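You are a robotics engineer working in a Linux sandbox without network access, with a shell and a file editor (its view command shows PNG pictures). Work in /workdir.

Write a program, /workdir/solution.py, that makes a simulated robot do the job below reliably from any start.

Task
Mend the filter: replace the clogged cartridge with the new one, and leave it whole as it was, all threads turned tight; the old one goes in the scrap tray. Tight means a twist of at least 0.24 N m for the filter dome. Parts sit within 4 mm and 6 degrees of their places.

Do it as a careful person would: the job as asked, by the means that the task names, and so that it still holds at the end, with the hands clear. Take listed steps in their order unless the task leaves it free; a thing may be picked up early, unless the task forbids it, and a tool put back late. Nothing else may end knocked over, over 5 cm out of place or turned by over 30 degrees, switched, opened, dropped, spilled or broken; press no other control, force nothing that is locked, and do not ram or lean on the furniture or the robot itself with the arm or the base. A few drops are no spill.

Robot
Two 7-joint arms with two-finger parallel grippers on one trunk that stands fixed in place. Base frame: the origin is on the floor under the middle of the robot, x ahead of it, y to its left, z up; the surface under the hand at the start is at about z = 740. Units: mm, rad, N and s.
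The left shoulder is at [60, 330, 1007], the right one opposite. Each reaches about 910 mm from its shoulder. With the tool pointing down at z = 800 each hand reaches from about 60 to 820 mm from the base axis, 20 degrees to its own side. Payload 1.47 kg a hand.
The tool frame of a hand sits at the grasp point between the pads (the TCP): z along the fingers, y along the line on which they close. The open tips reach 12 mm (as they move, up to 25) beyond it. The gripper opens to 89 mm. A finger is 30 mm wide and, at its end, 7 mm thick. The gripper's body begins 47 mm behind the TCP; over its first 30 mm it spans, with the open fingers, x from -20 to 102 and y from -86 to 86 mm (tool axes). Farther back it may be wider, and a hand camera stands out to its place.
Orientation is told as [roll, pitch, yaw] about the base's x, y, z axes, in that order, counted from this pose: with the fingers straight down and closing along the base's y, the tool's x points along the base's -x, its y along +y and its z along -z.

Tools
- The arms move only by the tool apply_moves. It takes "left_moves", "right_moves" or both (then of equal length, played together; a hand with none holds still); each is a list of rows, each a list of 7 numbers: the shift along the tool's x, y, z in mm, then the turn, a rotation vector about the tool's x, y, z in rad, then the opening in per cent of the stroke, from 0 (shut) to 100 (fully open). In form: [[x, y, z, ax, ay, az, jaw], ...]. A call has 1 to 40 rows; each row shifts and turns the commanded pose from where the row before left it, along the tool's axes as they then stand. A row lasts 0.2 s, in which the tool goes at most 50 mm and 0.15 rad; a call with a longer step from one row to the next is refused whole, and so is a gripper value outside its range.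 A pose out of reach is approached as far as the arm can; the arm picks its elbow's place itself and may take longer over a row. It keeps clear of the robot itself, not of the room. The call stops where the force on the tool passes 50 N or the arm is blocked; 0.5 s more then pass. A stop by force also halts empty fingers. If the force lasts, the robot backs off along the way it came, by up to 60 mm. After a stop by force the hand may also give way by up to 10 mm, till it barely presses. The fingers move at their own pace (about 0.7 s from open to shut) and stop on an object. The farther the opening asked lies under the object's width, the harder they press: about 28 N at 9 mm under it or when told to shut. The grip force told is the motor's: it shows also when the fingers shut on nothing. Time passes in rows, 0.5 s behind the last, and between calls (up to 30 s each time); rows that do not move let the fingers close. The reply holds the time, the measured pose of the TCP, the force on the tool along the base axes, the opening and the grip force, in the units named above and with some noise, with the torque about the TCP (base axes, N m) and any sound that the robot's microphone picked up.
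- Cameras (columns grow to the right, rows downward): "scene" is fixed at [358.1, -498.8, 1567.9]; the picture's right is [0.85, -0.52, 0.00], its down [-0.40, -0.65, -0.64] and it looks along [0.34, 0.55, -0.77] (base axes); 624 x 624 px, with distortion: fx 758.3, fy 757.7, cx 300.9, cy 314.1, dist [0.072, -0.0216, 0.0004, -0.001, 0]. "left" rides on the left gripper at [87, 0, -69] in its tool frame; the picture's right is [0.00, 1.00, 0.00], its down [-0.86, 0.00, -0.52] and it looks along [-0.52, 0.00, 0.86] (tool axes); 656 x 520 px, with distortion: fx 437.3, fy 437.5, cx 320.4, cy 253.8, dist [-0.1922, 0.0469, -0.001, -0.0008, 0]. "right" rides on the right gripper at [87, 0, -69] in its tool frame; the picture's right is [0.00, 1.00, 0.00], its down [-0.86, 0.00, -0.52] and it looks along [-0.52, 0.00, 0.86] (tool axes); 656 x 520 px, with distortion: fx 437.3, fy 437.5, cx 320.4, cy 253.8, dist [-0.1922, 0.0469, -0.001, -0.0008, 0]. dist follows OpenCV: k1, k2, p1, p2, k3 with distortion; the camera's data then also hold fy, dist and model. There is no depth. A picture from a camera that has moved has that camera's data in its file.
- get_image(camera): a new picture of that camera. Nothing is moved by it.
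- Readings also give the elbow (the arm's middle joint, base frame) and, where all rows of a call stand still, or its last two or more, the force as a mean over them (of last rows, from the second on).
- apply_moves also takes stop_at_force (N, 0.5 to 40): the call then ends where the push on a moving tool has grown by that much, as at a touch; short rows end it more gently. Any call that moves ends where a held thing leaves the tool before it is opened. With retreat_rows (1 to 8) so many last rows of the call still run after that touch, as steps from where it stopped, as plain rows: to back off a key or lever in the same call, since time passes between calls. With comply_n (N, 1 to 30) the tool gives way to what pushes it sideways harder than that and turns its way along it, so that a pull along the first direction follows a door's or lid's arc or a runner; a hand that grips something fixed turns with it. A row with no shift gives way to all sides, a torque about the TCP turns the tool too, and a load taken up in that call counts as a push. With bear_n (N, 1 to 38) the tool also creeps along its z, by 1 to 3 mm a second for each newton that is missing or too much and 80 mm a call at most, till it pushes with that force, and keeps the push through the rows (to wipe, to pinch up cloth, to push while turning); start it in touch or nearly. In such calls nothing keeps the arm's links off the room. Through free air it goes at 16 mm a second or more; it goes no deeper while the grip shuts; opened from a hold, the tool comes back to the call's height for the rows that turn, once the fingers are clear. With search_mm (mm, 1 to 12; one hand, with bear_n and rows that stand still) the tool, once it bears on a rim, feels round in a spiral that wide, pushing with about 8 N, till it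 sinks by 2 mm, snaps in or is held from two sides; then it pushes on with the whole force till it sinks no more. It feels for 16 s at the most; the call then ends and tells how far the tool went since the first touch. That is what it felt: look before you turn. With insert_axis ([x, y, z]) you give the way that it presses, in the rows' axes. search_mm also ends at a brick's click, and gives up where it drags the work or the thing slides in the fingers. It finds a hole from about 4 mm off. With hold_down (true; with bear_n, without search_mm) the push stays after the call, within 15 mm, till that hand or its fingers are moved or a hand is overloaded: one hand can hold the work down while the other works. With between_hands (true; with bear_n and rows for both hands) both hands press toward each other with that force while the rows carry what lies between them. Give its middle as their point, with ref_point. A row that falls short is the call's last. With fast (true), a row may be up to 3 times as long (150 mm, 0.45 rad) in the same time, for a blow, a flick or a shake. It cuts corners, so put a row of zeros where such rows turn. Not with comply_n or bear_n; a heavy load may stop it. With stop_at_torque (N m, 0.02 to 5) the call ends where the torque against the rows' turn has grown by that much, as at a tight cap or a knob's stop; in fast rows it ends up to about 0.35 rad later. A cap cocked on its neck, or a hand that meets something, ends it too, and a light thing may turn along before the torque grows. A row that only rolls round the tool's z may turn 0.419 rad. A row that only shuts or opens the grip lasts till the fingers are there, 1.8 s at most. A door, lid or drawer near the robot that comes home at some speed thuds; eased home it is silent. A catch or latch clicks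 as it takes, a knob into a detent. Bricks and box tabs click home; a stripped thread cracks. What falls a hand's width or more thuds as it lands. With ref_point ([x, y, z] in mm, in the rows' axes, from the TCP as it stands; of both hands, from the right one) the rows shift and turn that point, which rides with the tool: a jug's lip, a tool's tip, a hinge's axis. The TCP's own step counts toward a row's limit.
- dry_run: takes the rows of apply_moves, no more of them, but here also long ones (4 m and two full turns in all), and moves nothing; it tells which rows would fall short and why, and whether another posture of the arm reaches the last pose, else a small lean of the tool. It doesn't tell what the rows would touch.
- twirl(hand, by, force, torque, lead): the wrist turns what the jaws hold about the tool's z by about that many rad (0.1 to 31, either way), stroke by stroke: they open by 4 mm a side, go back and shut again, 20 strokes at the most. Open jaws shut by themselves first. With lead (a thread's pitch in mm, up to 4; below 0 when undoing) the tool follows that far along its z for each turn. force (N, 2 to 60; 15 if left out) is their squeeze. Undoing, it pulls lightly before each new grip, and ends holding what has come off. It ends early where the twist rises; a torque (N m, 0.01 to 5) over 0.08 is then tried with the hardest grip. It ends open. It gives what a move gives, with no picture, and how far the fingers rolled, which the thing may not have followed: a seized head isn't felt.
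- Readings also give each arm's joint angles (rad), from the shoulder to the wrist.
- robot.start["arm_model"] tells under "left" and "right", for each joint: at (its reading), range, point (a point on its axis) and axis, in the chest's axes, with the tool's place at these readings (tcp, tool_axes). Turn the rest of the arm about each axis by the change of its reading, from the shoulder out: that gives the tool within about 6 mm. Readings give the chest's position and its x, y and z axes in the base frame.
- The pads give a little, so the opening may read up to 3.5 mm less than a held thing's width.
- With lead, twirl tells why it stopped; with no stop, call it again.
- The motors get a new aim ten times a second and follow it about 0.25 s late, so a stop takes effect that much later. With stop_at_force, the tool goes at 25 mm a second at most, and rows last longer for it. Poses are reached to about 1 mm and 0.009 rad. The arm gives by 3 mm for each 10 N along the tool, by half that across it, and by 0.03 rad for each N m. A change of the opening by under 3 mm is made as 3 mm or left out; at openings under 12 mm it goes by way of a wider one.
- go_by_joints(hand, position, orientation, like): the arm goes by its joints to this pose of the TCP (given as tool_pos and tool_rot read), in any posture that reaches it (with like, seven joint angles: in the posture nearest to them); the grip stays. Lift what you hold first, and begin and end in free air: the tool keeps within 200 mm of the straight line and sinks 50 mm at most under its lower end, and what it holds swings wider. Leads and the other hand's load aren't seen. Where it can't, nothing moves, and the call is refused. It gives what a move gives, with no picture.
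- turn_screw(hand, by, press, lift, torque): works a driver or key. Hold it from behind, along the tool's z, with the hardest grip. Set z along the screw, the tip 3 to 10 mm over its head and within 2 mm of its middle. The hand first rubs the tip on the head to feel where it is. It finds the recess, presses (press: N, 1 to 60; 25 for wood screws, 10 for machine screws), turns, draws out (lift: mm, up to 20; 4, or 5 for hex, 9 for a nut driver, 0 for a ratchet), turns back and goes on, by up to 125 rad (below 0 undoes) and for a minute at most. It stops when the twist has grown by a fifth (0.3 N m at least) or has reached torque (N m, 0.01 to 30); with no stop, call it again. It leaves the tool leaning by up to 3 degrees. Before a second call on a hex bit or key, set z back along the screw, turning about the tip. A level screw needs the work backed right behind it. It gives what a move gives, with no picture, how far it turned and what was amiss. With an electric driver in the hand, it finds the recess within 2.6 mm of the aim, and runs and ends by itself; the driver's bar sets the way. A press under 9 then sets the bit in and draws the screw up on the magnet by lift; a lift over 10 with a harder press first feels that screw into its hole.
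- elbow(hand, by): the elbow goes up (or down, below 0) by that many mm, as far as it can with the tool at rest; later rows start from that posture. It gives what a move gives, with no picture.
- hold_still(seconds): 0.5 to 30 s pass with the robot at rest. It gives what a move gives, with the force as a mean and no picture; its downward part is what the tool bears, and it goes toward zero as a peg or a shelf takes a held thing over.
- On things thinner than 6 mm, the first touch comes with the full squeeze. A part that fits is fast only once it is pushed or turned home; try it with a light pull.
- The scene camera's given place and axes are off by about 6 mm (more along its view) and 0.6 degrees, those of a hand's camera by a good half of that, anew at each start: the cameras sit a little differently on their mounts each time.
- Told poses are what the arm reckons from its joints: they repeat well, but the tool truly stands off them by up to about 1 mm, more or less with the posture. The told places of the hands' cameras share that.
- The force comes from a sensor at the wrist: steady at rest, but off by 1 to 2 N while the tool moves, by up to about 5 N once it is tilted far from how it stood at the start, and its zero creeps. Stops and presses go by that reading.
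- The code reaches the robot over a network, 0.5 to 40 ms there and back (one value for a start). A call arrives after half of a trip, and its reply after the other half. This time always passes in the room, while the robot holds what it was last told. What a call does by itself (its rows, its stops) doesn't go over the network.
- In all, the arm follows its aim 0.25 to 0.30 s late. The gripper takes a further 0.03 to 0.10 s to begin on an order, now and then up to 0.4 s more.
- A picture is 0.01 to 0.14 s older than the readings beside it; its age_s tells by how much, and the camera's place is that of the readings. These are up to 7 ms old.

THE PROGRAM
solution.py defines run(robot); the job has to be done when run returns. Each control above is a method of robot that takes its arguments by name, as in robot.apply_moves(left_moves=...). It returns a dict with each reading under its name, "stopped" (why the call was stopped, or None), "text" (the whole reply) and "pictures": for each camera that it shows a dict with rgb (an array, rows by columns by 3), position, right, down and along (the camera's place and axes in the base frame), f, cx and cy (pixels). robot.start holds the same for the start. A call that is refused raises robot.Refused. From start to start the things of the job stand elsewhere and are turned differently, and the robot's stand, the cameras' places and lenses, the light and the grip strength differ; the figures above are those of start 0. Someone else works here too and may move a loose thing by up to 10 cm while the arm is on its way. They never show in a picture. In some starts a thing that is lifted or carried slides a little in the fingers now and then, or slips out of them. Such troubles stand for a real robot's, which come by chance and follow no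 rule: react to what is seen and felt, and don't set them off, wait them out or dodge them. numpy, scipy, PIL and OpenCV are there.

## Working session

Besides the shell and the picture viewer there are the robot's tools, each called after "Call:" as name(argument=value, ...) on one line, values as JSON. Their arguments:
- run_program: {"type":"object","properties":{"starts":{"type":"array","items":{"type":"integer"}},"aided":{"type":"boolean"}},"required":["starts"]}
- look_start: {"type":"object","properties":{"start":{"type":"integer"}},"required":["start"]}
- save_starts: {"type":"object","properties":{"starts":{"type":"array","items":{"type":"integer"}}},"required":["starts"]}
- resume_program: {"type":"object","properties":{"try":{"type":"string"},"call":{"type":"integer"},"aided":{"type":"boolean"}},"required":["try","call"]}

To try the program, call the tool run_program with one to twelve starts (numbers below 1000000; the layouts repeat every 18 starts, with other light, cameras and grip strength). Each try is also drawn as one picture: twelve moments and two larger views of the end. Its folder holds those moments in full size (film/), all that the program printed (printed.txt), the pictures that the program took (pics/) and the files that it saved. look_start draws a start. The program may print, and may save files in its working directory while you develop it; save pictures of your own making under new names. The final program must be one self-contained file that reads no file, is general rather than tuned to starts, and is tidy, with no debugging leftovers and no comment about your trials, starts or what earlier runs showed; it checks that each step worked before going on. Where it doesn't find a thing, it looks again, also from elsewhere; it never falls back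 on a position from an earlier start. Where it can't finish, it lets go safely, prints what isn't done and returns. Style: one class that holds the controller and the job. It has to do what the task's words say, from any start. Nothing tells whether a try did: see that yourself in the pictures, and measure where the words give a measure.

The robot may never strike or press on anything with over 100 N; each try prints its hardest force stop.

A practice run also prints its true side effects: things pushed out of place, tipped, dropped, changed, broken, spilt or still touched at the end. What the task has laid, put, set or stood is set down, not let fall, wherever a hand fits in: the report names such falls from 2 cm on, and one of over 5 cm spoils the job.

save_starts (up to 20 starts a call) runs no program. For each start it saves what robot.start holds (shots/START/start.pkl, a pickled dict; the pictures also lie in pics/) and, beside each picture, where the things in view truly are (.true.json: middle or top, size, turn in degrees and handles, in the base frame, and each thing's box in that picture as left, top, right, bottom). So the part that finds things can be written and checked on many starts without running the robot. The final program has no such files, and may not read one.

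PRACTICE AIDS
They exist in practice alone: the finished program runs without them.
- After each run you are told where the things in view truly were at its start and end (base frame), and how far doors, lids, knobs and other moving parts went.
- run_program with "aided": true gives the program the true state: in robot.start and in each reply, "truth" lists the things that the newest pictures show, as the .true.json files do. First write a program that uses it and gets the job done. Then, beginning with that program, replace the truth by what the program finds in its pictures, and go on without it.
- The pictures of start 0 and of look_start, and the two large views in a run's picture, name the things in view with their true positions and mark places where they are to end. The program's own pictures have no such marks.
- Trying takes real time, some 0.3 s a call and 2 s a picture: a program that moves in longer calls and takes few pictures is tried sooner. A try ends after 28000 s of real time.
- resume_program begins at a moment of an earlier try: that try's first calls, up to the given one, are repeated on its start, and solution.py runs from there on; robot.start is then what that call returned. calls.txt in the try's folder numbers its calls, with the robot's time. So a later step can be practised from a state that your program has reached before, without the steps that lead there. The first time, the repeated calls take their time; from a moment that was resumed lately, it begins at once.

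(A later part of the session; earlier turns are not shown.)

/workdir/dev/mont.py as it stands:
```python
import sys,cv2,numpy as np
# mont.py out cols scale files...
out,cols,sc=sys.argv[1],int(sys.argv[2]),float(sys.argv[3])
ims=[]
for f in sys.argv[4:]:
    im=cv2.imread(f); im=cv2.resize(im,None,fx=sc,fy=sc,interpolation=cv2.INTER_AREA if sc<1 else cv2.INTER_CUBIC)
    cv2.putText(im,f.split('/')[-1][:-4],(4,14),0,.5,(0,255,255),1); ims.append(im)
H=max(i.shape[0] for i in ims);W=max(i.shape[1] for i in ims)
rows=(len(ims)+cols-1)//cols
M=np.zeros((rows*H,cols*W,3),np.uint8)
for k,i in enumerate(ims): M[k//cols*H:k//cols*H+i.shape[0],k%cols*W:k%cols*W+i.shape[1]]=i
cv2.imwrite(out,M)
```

Call:
run_program(starts=[176,177,178,179,180,181,182,183,184,185,186,189])

```text
start 176: the program ran to its end; ended at 482 s after 203 calls; force stops 0; side effects: none; picture: runs/059_start176/film.png
truly, at the start (base frame, mm): water filter middle [691.0, 67.0, 810.0], turned -94.0 degrees; new cartridge middle [697.0, 293.0, 794.0], turned 78.0 degrees; cartridge cage middle [686.0, 114.0, 816.0], turned -94.0 degrees; sealing stopper middle [686.0, 114.0, 865.0], turned -94.0 degrees; filter dome middle [686.0, 114.0, 841.0], turned -94.0 degrees; clogged cartridge middle [686.0, 114.0, 814.0], turned -94.0 degrees; scrap top [722.0, -229.0, 744.0], turned -93.0 degrees
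truly, at the end (base frame, mm): water filter middle [692.0, 68.0, 810.0], turned -93.0 degrees; new cartridge middle [687.0, 115.0, 814.0], turned 62.0 degrees; cartridge cage middle [686.0, 115.0, 816.0], turned -94.0 degrees; filter dome middle [686.0, 115.0, 841.0], turned 114.0 degrees; clogged cartridge middle [724.0, -230.0, 794.0], turned -164.0 degrees; scrap top [722.0, -229.0, 744.0], turned -93.0 degrees; network plug middle [616.0, -388.0, 746.0], turned 90.0 degrees; scrap tray middle [722.0, -229.0, 760.0], turned -93.0 degrees; network plug middle [616.0, -432.0, 746.0], turned 90.0 degrees; power plug middle [618.0, -488.0, 745.0], turned 90.0 degrees; steel dish middle [697.0, 293.0, 745.0], turned -102.0 degrees; blue network lead middle [748.0, -410.0, 743.0]; power plug middle [618.0, -532.0, 745.0], turned 90.0 degrees
The dome is on its seat and took a twist of 0.35 N m.
The filter is mended.

start 177: the program ran to its end; ended at 506 s after 215 calls; force stops 0; side effects: none; picture: runs/059_start177/film.png
truly, at the start (base frame, mm): water filter middle [635.0, -3.0, 810.0], turned -142.0 degrees; new cartridge middle [683.0, 214.0, 794.0], turned 67.0 degrees; cartridge cage middle [666.0, 32.0, 816.0], turned -142.0 degrees; sealing stopper middle [666.0, 32.0, 865.0], turned -142.0 degrees; filter dome middle [666.0, 32.0, 841.0], turned -142.0 degrees; clogged cartridge middle [666.0, 32.0, 814.0], turned -142.0 degrees; scrap top [726.0, -272.0, 744.0], turned -99.0 degrees
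truly, at the end (base frame, mm): water filter middle [634.0, 1.0, 810.0], turned -145.0 degrees; new cartridge middle [668.0, 35.0, 814.0], turned 45.0 degrees; cartridge cage middle [667.0, 35.0, 816.0], turned -145.0 degrees; filter dome middle [667.0, 35.0, 841.0], turned 61.0 degrees; clogged cartridge middle [728.0, -272.0, 794.0], turned 162.0 degrees; scrap top [726.0, -272.0, 744.0], turned -99.0 degrees; network plug middle [666.0, -488.0, 746.0], turned 90.0 degrees; scrap tray middle [726.0, -272.0, 760.0], turned -99.0 degrees; network plug middle [666.0, -532.0, 746.0], turned 90.0 degrees; steel dish middle [683.0, 214.0, 745.0], turned -113.0 degrees; power plug middle [668.0, -588.0, 745.0], turned 90.0 degrees
The dome is on its seat and took a twist of 0.35 N m.
The filter is mended.

start 178: the program ran to its end; ended at 458 s after 187 calls; force stops 0; side effects: none; picture: runs/059_start178/film.png
truly, at the start (base frame, mm): water filter middle [597.0, -54.0, 810.0], turned -58.0 degrees; new cartridge middle [619.0, 299.0, 794.0], turned 67.0 degrees; cartridge cage middle [566.0, -19.0, 816.0], turned -58.0 degrees; filter dome middle [566.0, -19.0, 841.0], turned -58.0 degrees; clogged cartridge middle [566.0, -19.0, 814.0], turned -58.0 degrees; scrap top [565.0, -295.0, 744.0], turned -97.0 degrees; steel dish middle [619.0, 299.0, 745.0], turned -113.0 degrees; scrap tray middle [565.0, -295.0, 760.0], turned -97.0 degrees
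truly, at the end (base frame, mm): water filter middle [597.0, -54.0, 810.0], turned -58.0 degrees; new cartridge middle [566.0, -19.0, 814.0], turned 35.0 degrees; cartridge cage middle [566.0, -19.0, 816.0], turned -58.0 degrees; filter dome middle [566.0, -19.0, 841.0], turned 130.0 degrees; clogged cartridge middle [564.0, -296.0, 794.0], turned -87.0 degrees; scrap top [565.0, -295.0, 744.0], turned -97.0 degrees; bottom letter boxes door middle [547.0, -606.0, 1070.0], turned to 0.0 degrees (shut 0.0, open 105.0); network plug middle [566.0, -438.0, 746.0], turned 90.0 degrees; network plug middle [566.0, -482.0, 746.0], turned 90.0 degrees; power plug middle [568.0, -538.0, 745.0], turned 90.0 degrees; scrap tray middle [565.0, -295.0, 760.0], turned -97.0 degrees; power plug middle [568.0, -582.0, 745.0], turned 90.0 degrees; blue network lead middle [698.0, -460.0, 743.0]; black power lead middle [698.0, -560.0, 742.0]; steel dish middle [619.0, 299.0, 745.0], turned -113.0 degrees
truly, parts that move: bottom letter boxes door turns from 0 (shut) to 105 (open) degrees: 0 at the start, 0 to 0 on the way, 0 at the end
The dome is on its seat and took a twist of 0.36 N m.
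The filter is mended.

start 179: the program ran to its end; ended at 471 s after 187 calls; force stops 0; side effects: none; picture: runs/059_start179/film.png
truly, at the start (base frame, mm): water filter middle [596.0, -29.0, 810.0], turned -19.0 degrees; new cartridge middle [582.0, 233.0, 794.0], turned 127.0 degrees; cartridge cage middle [549.0, -22.0, 816.0], turned -19.0 degrees; filter dome middle [549.0, -22.0, 841.0], turned -19.0 degrees; clogged cartridge middle [549.0, -22.0, 814.0], turned -19.0 degrees; scrap top [601.0, -227.0, 744.0], turned -94.0 degrees; scrap tray middle [601.0, -227.0, 760.0], turned -94.0 degrees; steel dish middle [582.0, 233.0, 745.0], turned -53.0 degrees; network plug middle [566.0, -438.0, 746.0], turned 90.0 degrees
truly, at the end (base frame, mm): water filter middle [596.0, -29.0, 810.0], turned -19.0 degrees; new cartridge middle [550.0, -23.0, 814.0], turned 101.0 degrees; cartridge cage middle [550.0, -23.0, 816.0], turned -20.0 degrees; filter dome middle [549.0, -23.0, 841.0], turned 171.0 degrees; clogged cartridge middle [602.0, -228.0, 794.0], turned -40.0 degrees; scrap top [601.0, -227.0, 744.0], turned -94.0 degrees; bottom letter boxes door middle [547.0, -606.0, 1070.0], turned to 0.0 degrees (shut 0.0, open 105.0); network plug middle [566.0, -482.0, 746.0], turned 90.0 degrees; network plug middle [566.0, -438.0, 746.0], turned 90.0 degrees; power plug middle [568.0, -538.0, 745.0], turned 90.0 degrees; power plug middle [568.0, -582.0, 745.0], turned 90.0 degrees; blue network lead middle [698.0, -460.0, 743.0]; black power lead middle [698.0, -560.0, 742.0]; scrap tray middle [601.0, -227.0, 760.0], turned -94.0 degrees; steel dish middle [582.0, 233.0, 745.0], turned -53.0 degrees
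truly, parts that move: bottom letter boxes door turns from 0 (shut) to 105 (open) degrees: 0 at the start, 0 to 0 on the way, 0 at the end
The dome is on its seat and took a twist of 0.34 N m.
The filter is mended.

start 180: the program ran to its end; ended at 500 s after 215 calls; force stops 0; side effects: none; picture: runs/059_start180/film.png
truly, at the start (base frame, mm): water filter middle [640.0, 43.0, 810.0], turned -69.0 degrees; new cartridge middle [660.0, 253.0, 794.0], turned 88.0 degrees; cartridge cage middle [615.0, 83.0, 816.0], turned -69.0 degrees; filter dome middle [615.0, 83.0, 841.0], turned -69.0 degrees; clogged cartridge middle [615.0, 83.0, 814.0], turned -69.0 degrees; scrap top [621.0, -224.0, 744.0], turned -87.0 degrees; scrap tray middle [621.0, -224.0, 760.0], turned -87.0 degrees; steel dish middle [660.0, 253.0, 745.0], turned -92.0 degrees
truly, at the end (base frame, mm): water filter middle [640.0, 43.0, 810.0], turned -69.0 degrees; new cartridge middle [616.0, 83.0, 814.0], turned 76.0 degrees; cartridge cage middle [617.0, 83.0, 816.0], turned -69.0 degrees; filter dome middle [615.0, 83.0, 841.0], turned 133.0 degrees; clogged cartridge middle [623.0, -224.0, 794.0], turned -115.0 degrees; scrap top [621.0, -224.0, 744.0], turned -87.0 degrees; scrap tray middle [621.0, -224.0, 760.0], turned -87.0 degrees; network plug middle [566.0, -438.0, 746.0], turned 90.0 degrees; network plug middle [566.0, -482.0, 746.0], turned 90.0 degrees; power plug middle [568.0, -538.0, 745.0], turned 90.0 degrees; steel dish middle [660.0, 253.0, 745.0], turned -92.0 degrees; blue network lead middle [698.0, -460.0, 743.0]; power plug middle [568.0, -582.0, 745.0], turned 90.0 degrees
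The dome is on its seat and took a twist of 0.37 N m.
The filter is mended.

start 181: the program ran to its end; ended at 479 s after 197 calls; force stops 0; side effects: none; picture: runs/059_start181/film.png
truly, at the start (base frame, mm): water filter middle [520.0, -99.0, 810.0], turned -65.0 degrees; new cartridge middle [569.0, 188.0, 794.0], turned 96.0 degrees; cartridge cage middle [493.0, -61.0, 816.0], turned -65.0 degrees; filter dome middle [493.0, -61.0, 841.0], turned -65.0 degrees; clogged cartridge middle [493.0, -61.0, 814.0], turned -65.0 degrees; scrap top [644.0, -402.0, 744.0], turned -115.0 degrees; steel dish middle [569.0, 188.0, 745.0], turned -84.0 degrees
truly, at the end (base frame, mm): water filter middle [520.0, -99.0, 810.0], turned -65.0 degrees; new cartridge middle [494.0, -60.0, 814.0], turned 70.0 degrees; cartridge cage middle [493.0, -61.0, 816.0], turned -60.0 degrees; filter dome middle [493.0, -61.0, 841.0], turned 123.0 degrees; clogged cartridge middle [644.0, -404.0, 794.0], turned -105.0 degrees; scrap top [644.0, -402.0, 744.0], turned -115.0 degrees; bottom letter boxes door middle [547.0, -706.0, 1070.0], turned to 0.0 degrees (shut 0.0, open 105.0); network plug middle [566.0, -538.0, 746.0], turned 90.0 degrees; network plug middle [566.0, -582.0, 746.0], turned 90.0 degrees; power plug middle [568.0, -638.0, 745.0], turned 90.0 degrees; power plug middle [568.0, -682.0, 745.0], turned 90.0 degrees; scrap tray middle [644.0, -402.0, 760.0], turned -115.0 degrees; blue network lead middle [698.0, -560.0, 743.0]; steel dish middle [569.0, 188.0, 745.0], turned -84.0 degrees; black power lead middle [698.0, -660.0, 742.0]
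truly, parts that move: bottom letter boxes door turns from 0 (shut) to 105 (open) degrees: 0 at the start, 0 to 0 on the way, 0 at the end
The dome is on its seat and took a twist of 0.38 N m.
The filter is mended.

start 182: the program ran to its end; ended at 492 s after 209 calls; force stops 0; side effects: none; picture: runs/059_start182/film.png
truly, at the start (base frame, mm): water filter middle [577.0, 86.0, 810.0], turned -126.0 degrees; new cartridge middle [672.0, 311.0, 794.0], turned 123.0 degrees; cartridge cage middle [597.0, 128.0, 816.0], turned -126.0 degrees; sealing stopper middle [597.0, 128.0, 865.0], turned -126.0 degrees; filter dome middle [597.0, 128.0, 841.0], turned -126.0 degrees; clogged cartridge middle [597.0, 128.0, 814.0], turned -126.0 degrees; scrap top [729.0, -235.0, 744.0], turned -82.0 degrees; scrap tray middle [729.0, -235.0, 760.0], turned -82.0 degrees; steel dish middle [672.0, 311.0, 745.0], turned -57.0 degrees; network plug middle [616.0, -388.0, 746.0], turned 90.0 degrees
truly, at the end (base frame, mm): water filter middle [577.0, 86.0, 810.0], turned -126.0 degrees; new cartridge middle [597.0, 128.0, 814.0], turned 104.0 degrees; cartridge cage middle [597.0, 127.0, 816.0], turned -126.0 degrees; filter dome middle [597.0, 128.0, 841.0], turned 81.0 degrees; clogged cartridge middle [730.0, -236.0, 794.0], turned 162.0 degrees; scrap top [729.0, -235.0, 744.0], turned -82.0 degrees; bottom letter boxes door middle [597.0, -556.0, 1070.0], turned to 0.0 degrees (shut 0.0, open 105.0); network plug middle [616.0, -388.0, 746.0], turned 90.0 degrees; network plug middle [616.0, -432.0, 746.0], turned 90.0 degrees; scrap tray middle [729.0, -235.0, 760.0], turned -82.0 degrees; power plug middle [618.0, -488.0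, 745.0], turned 90.0 degrees; steel dish middle [672.0, 311.0, 745.0], turned -57.0 degrees; power plug middle [618.0, -532.0, 745.0], turned 90.0 degrees; blue network lead middle [748.0, -410.0, 743.0]
truly, parts that move: bottom letter boxes door turns from 0 (shut) to 105 (open) degrees: 0 at the start, 0 to 0 on the way, 0 at the end
The dome is on its seat and took a twist of 0.36 N m.
The filter is mended.

start 183: the program ran to its end; ended at 474 s after 193 calls; force stops 0; side effects: none; picture: runs/059_start183/film.png
truly, at the start (base frame, mm): water filter middle [565.0, 40.0, 810.0], turned -75.0 degrees; new cartridge middle [571.0, 286.0, 794.0], turned 86.0 degrees; cartridge cage middle [545.0, 83.0, 816.0], turned -75.0 degrees; filter dome middle [545.0, 83.0, 841.0], turned -75.0 degrees; clogged cartridge middle [545.0, 83.0, 814.0], turned -75.0 degrees; scrap top [577.0, -300.0, 744.0], turned -66.0 degrees; steel dish middle [571.0, 286.0, 745.0], turned -94.0 degrees; scrap tray middle [577.0, -300.0, 760.0], turned -66.0 degrees
truly, at the end (base frame, mm): water filter middle [566.0, 41.0, 810.0], turned -75.0 degrees; new cartridge middle [545.0, 83.0, 814.0], turned 65.0 degrees; cartridge cage middle [545.0, 83.0, 816.0], turned -74.0 degrees; filter dome middle [545.0, 83.0, 841.0], turned 111.0 degrees; clogged cartridge middle [578.0, -301.0, 794.0], turned -112.0 degrees; scrap top [577.0, -300.0, 744.0], turned -66.0 degrees; scrap tray middle [577.0, -300.0, 760.0], turned -66.0 degrees; network plug middle [566.0, -438.0, 746.0], turned 90.0 degrees; network plug middle [566.0, -482.0, 746.0], turned 90.0 degrees; steel dish middle [571.0, 286.0, 745.0], turned -94.0 degrees; power plug middle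 [568.0, -538.0, 745.0], turned 90.0 degrees; blue network lead middle [698.0, -460.0, 743.0]; power plug middle [568.0, -582.0, 745.0], turned 90.0 degrees
The dome is on its seat and took a twist of 0.37 N m.
The filter is mended.

start 184: the program ran to its end; ended at 504 s after 216 calls; force stops 0; side effects: none; picture: runs/059_start184/film.png
truly, at the start (base frame, mm): water filter middle [715.0, 24.0, 810.0], turned -64.0 degrees; new cartridge middle [718.0, 298.0, 794.0], turned 72.0 degrees; cartridge cage middle [687.0, 62.0, 816.0], turned -64.0 degrees; sealing stopper middle [687.0, 62.0, 865.0], turned -64.0 degrees; filter dome middle [687.0, 62.0, 841.0], turned -64.0 degrees; clogged cartridge middle [687.0, 62.0, 814.0], turned -64.0 degrees; scrap top [645.0, -261.0, 744.0], turned -117.0 degrees; scrap tray middle [645.0, -261.0, 760.0], turned -117.0 degrees; steel dish middle [718.0, 298.0, 745.0], turned -108.0 degrees
truly, at the end (base frame, mm): water filter middle [716.0, 26.0, 810.0], turned -63.0 degrees; new cartridge middle [687.0, 64.0, 814.0], turned 52.0 degrees; cartridge cage middle [687.0, 63.0, 816.0], turned -63.0 degrees; filter dome middle [687.0, 63.0, 841.0], turned 145.0 degrees; clogged cartridge middle [646.0, -262.0, 794.0], turned -131.0 degrees; scrap top [645.0, -261.0, 744.0], turned -117.0 degrees; bottom letter boxes door middle [597.0, -606.0, 1070.0], turned to 0.0 degrees (shut 0.0, open 105.0); network plug middle [616.0, -438.0, 746.0], turned 90.0 degrees; scrap tray middle [645.0, -261.0, 760.0], turned -117.0 degrees; network plug middle [616.0, -482.0, 746.0], turned 90.0 degrees; power plug middle [618.0, -538.0, 745.0], turned 90.0 degrees; power plug middle [618.0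, -582.0, 745.0], turned 90.0 degrees; blue network lead middle [748.0, -460.0, 743.0]
truly, parts that move: bottom letter boxes door turns from 0 (shut) to 105 (open) degrees: 0 at the start, 0 to 0 on the way, 0 at the end
The dome is on its seat and took a twist of 0.35 N m.
The filter is mended.

start 185: the program ran to its end; ended at 501 s after 210 calls; force stops 0; side effects: none; picture: runs/059_start185/film.png
truly, at the start (base frame, mm): water filter middle [644.0, 86.0, 810.0], turned -154.0 degrees; new cartridge middle [647.0, 359.0, 794.0], turned 125.0 degrees; cartridge cage middle [682.0, 113.0, 816.0], turned -154.0 degrees; sealing stopper middle [682.0, 113.0, 865.0], turned -154.0 degrees; filter dome middle [682.0, 113.0, 841.0], turned -154.0 degrees; clogged cartridge middle [682.0, 113.0, 814.0], turned -154.0 degrees; scrap top [629.0, -239.0, 744.0], turned -89.0 degrees; scrap tray middle [629.0, -239.0, 760.0], turned -89.0 degrees; network plug middle [616.0, -388.0, 746.0], turned 90.0 degrees; steel dish middle [647.0, 359.0, 745.0], turned -55.0 degrees; bottom letter boxes door middle [597.0, -556.0, 1070.0], turned to 0.0 degrees (shut 0.0, open 105.0)
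truly, at the end (base frame, mm): water filter middle [644.0, 86.0, 810.0], turned -154.0 degrees; new cartridge middle [683.0, 114.0, 814.0], turned 103.0 degrees; cartridge cage middle [683.0, 114.0, 816.0], turned -155.0 degrees; filter dome middle [682.0, 114.0, 841.0], turned 51.0 degrees; clogged cartridge middle [629.0, -241.0, 794.0], turned 130.0 degrees; scrap top [629.0, -239.0, 744.0], turned -89.0 degrees; scrap tray middle [629.0, -239.0, 760.0], turned -89.0 degrees; bottom letter boxes door middle [597.0, -556.0, 1070.0], turned to 0.0 degrees (shut 0.0, open 105.0); network plug middle [616.0, -388.0, 746.0], turned 90.0 degrees; network plug middle [616.0, -432.0, 746.0], turned 90.0 degrees; power plug middle [618.0, -488.0, 745.0], turned 90.0 degrees; steel dish middle [647.0, 359.0, 745.0], turned -55.0 degrees; power plug middle [618.0, -532.0, 745.0], turned 90.0 degrees; blue network lead middle [748.0, -410.0, 743.0]
truly, parts that move: bottom letter boxes door turns from 0 (shut) to 105 (open) degrees: 0 at the start, 0 to 0 on the way, 0 at the end
The dome is on its seat and took a twist of 0.40 N m.
The filter is mended.

start 186: the program ran to its end; ended at 607 s after 280 calls; force stops 0; side effects: none; picture: runs/059_start186/film.png
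truly, at the start (base frame, mm): water filter middle [598.0, 32.0, 810.0], turned -71.0 degrees; new cartridge middle [612.0, 245.0, 794.0], turned 109.0 degrees; cartridge cage middle [575.0, 73.0, 816.0], turned -71.0 degrees; filter dome middle [575.0, 73.0, 841.0], turned -71.0 degrees; clogged cartridge middle [575.0, 73.0, 814.0], turned -71.0 degrees; scrap top [600.0, -272.0, 744.0], turned -112.0 degrees; scrap tray middle [600.0, -272.0, 760.0], turned -112.0 degrees
truly, at the end (base frame, mm): water filter middle [599.0, 33.0, 810.0], turned -72.0 degrees; new cartridge middle [577.0, 73.0, 814.0], turned 91.0 degrees; cartridge cage middle [576.0, 73.0, 816.0], turned -72.0 degrees; filter dome middle [576.0, 74.0, 841.0], turned 85.0 degrees; clogged cartridge middle [602.0, -274.0, 794.0], turned -96.0 degrees; scrap top [600.0, -272.0, 744.0], turned -112.0 degrees; scrap tray middle [600.0, -272.0, 760.0], turned -112.0 degrees; network plug middle [616.0, -488.0, 746.0], turned 90.0 degrees; bottom letter boxes door middle [597.0, -656.0, 1070.0], turned to 0.0 degrees (shut 0.0, open 105.0); steel dish middle [613.0, 245.0, 745.0], turned -71.0 degrees; network plug middle [616.0, -532.0, 746.0], turned 90.0 degrees; power plug middle [618.0, -588.0, 745.0], turned 90.0 degrees; blue network lead middle [748.0, -510.0, 743.0]
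truly, parts that move: bottom letter boxes door turns from 0 (shut) to 105 (open) degrees: 0 at the start, 0 to 0 on the way, 0 at the end
Trouble: the dome slipped out of the fingers
Trouble: the dome slipped out of the fingers
The dome is on its seat and took a twist of 0.36 N m.
The filter is mended.

start 189: the program ran to its end; ended at 489 s after 211 calls; force stops 0; side effects: none; picture: runs/059_start189/film.png
truly, at the start (base frame, mm): water filter middle [743.0, 174.0, 810.0], turned -91.0 degrees; new cartridge middle [662.0, 399.0, 794.0], turned 113.0 degrees; cartridge cage middle [735.0, 220.0, 816.0], turned -91.0 degrees; sealing stopper middle [735.0, 220.0, 865.0], turned -91.0 degrees; filter dome middle [735.0, 220.0, 841.0], turned -91.0 degrees; clogged cartridge middle [735.0, 220.0, 814.0], turned -91.0 degrees; scrap top [664.0, -172.0, 744.0], turned -95.0 degrees
truly, at the end (base frame, mm): water filter middle [742.0, 174.0, 810.0], turned -91.0 degrees; new cartridge middle [735.0, 221.0, 814.0], turned 97.0 degrees; cartridge cage middle [734.0, 221.0, 816.0], turned -91.0 degrees; filter dome middle [735.0, 221.0, 841.0], turned 116.0 degrees; clogged cartridge middle [666.0, -172.0, 794.0], turned -157.0 degrees; scrap top [664.0, -172.0, 744.0], turned -95.0 degrees; scrap tray middle [664.0, -172.0, 760.0], turned -95.0 degrees; network plug middle [616.0, -338.0, 746.0], turned 90.0 degrees; bottom letter boxes door middle [597.0, -506.0, 1070.0], turned to 0.0 degrees (shut 0.0, open 105.0); network plug middle [616.0, -382.0, 746.0], turned 90.0 degrees; steel dish middle [662.0, 399.0, 745.0], turned -67.0 degrees; power plug middle [618.0, -438.0, 745.0], turned 90.0 degrees; blue network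 lead middle [748.0, -360.0, 743.0]
truly, parts that move: bottom letter boxes door turns from 0 (shut) to 105 (open) degrees: 0 at the start, 0 to 0 on the way, 0 at the end
The dome is on its seat and took a twist of 0.35 N m.
The filter is mended.
```

```bash
cd /workdir && cmp solution.py dev/final_7.py && for d in runs/059_start*; do awk -v d=$d '{ if ($4=="twirl") s = s sprintf(" %d", $2 - p); p = $2 } END { printf "%s:%s | ", substr(d,15), s }' $d/calls.txt; done; echo; F=""; G=""; for d in runs/059_start*; do F="$F $(ls $d/pics/*_left.png | tail -n 9 | head -n 1)"; G="$G $(ls $d/film/*.png | sort | sed -n 12p)"; done; python3 dev/mont.py v/a.png 4 0.55 $F; ls runs/059_start176/film; python3 dev/mont.py v/b.png 4 0.6 $G; grep -nE "open\(|pickle|truth|DEV|^import|^from|^class |print\(" solution.py; grep -niE "#.*(trial|earlier|run [0-9]|start [0-9])" solution.py; sed -n 1,20p solution.py
```

```text
176: 38 37 | 177: 39 35 | 178: 38 37 | 179: 39 37 | 180: 39 36 | 181: 39 36 | 182: 38 37 | 183: 39 37 | 184: 39 36 | 185: 38 37 | 186: 39 36 | 189: 39 37 | 
00_0s.png
01_24s.png
02_50s.png
03_65s.png
04_155s.png
05_183s.png
06_219s.png
07_264s.png
08_311s.png
09_346s.png
10_414s.png
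11_482s.png
4:from functools import lru_cache
6:import cv2
7:import numpy as np
8:from scipy.spatial.transform import Rotation
552:class FilterMender:
1404:        print(f"The dome is on its seat and took a twist of {twist:.2f} N m.")
1435:                print("Could not set the part aside:", problem)
1464:                print("Trouble:", problem)
1470:            print("Could not withdraw:", problem)
1473:        print("Not done: " + "; ".join(undone) if undone else "The filter is mended.")
"""Mends the water filter: dome and cage off, clogged cartridge to the tray, new one in, cage on, dome on and tight.

Things are found by fitting models of their shapes to the hand cameras' pictures. Units: mm, rad and N."""
from functools import lru_cache

import cv2
import numpy as np
from scipy.spatial.transform import Rotation

TABLE = 740.0
UP = np.array([0.0, 0.0, 1.0])
BLUE, BROWN, RED, PALE, LATTICE, PLEATS, WOOD, ANY = range(8)


def cartridge(paper):
    return [(0, 8, 7.2, 20.6, BLUE), (8, 92, 7, 20.4, paper), (92, 100.2, 7.3, 20.8, BLUE)]


# Every thing is a stack of pieces: (bottom, top, bore, radius, look), in mm from its foot.
# A piece with three more numbers is a rounded rectangle: (middle x, half x, half y) of its core.
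```

View /workdir/v/a.png

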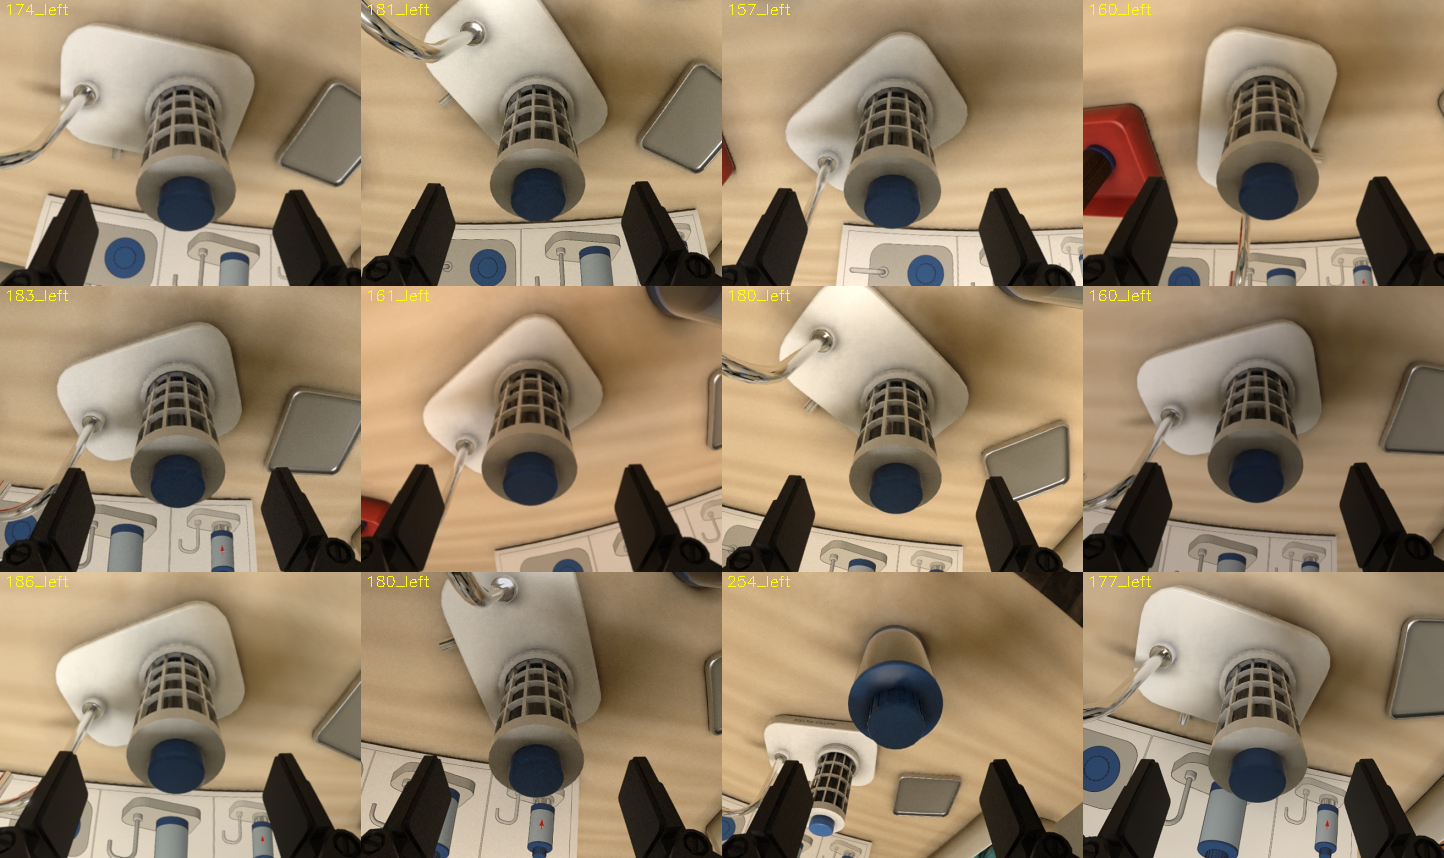

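View /workdir/v/b.png

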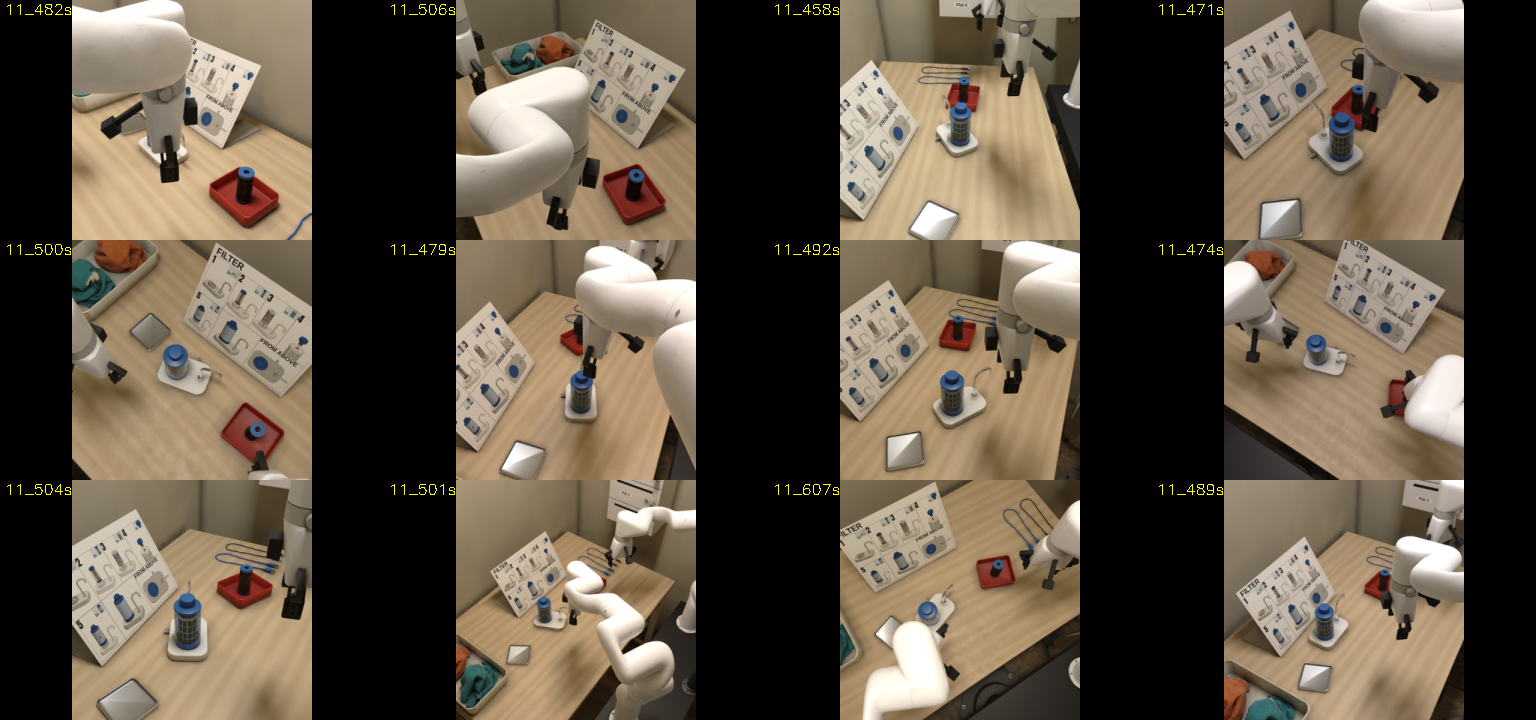

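```bash
cd /workdir && cmp solution.py dev/final_7.py && echo same && python3 -m py_compile solution.py && echo compiles && grep -nE "^class |^def |open\(|pickle|truth|imwrite|\.save\(" solution.py; wc -l solution.py
```

```text
same
compiles
15:def cartridge(paper):
42:def unit(vectors):
46:def ramp(values, zero, one):
50:def turn(vector):
54:def frame(origin, rotation=np.eye(3)):
60:def carry(pose, points):
64:def tilt_of(pose):
68:def height_of(name):
72:def middle_of(name, pose):
76:def upended(name, pose):
80:def lowest(name, pose):
88:def project(view, points):
101:def sample(image, pixels):
109:def chroma(rgb):
115:def make_view(picture, mount, wood, tool=None, gap=0.0):
141:def tip_of(gap):
146:def girth(piece, count):
160:def edge_table(name):
183:def hidden(points, eye, name, pose):
197:def edges_in_view(view, name, pose, others):
222:def slide(views, name, pose, others, span):
240:def match_edges(view, name, pose, others, reach):
264:def fit(views, name, pose, spread, others=(), mount=None, reaches=(12, 9, 6, 4, 3, 3)):
300:def patch_table(name):
327:def likeness(view, name, origins, rotations):
346:def guesses(views, name, tilt, support, places, others, count):
376:def agreement(views, name, pose):
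382:def in_cartridge(point, others):
387:def best_fit(views, name, poses, others):
400:def track(views, name, pose, others, either_end=False):
450:def swing_to(axis):
455:def pose_of(aim):
460:def aim_of(pose, near_yaw):
466:def shifted(aim, shift):
470:def backed(aim, distance):
474:def between(start, goal, step, angle=0.13):
481:def apart(one, other):
486:def span(one, other):
491:def cells_of(points):
495:def depth_of(mask):
500:def relief(name, pose):
511:def hand_outline(gap):
522:def part_outline(name):
527:def fits_in_hand(name, height, angle):
532:def pitch_in(grip):
537:def can_stand(grip):
541:def settled(name, pose):
552:class FilterMender:
1476:def run(robot):
1477 solution.py
```

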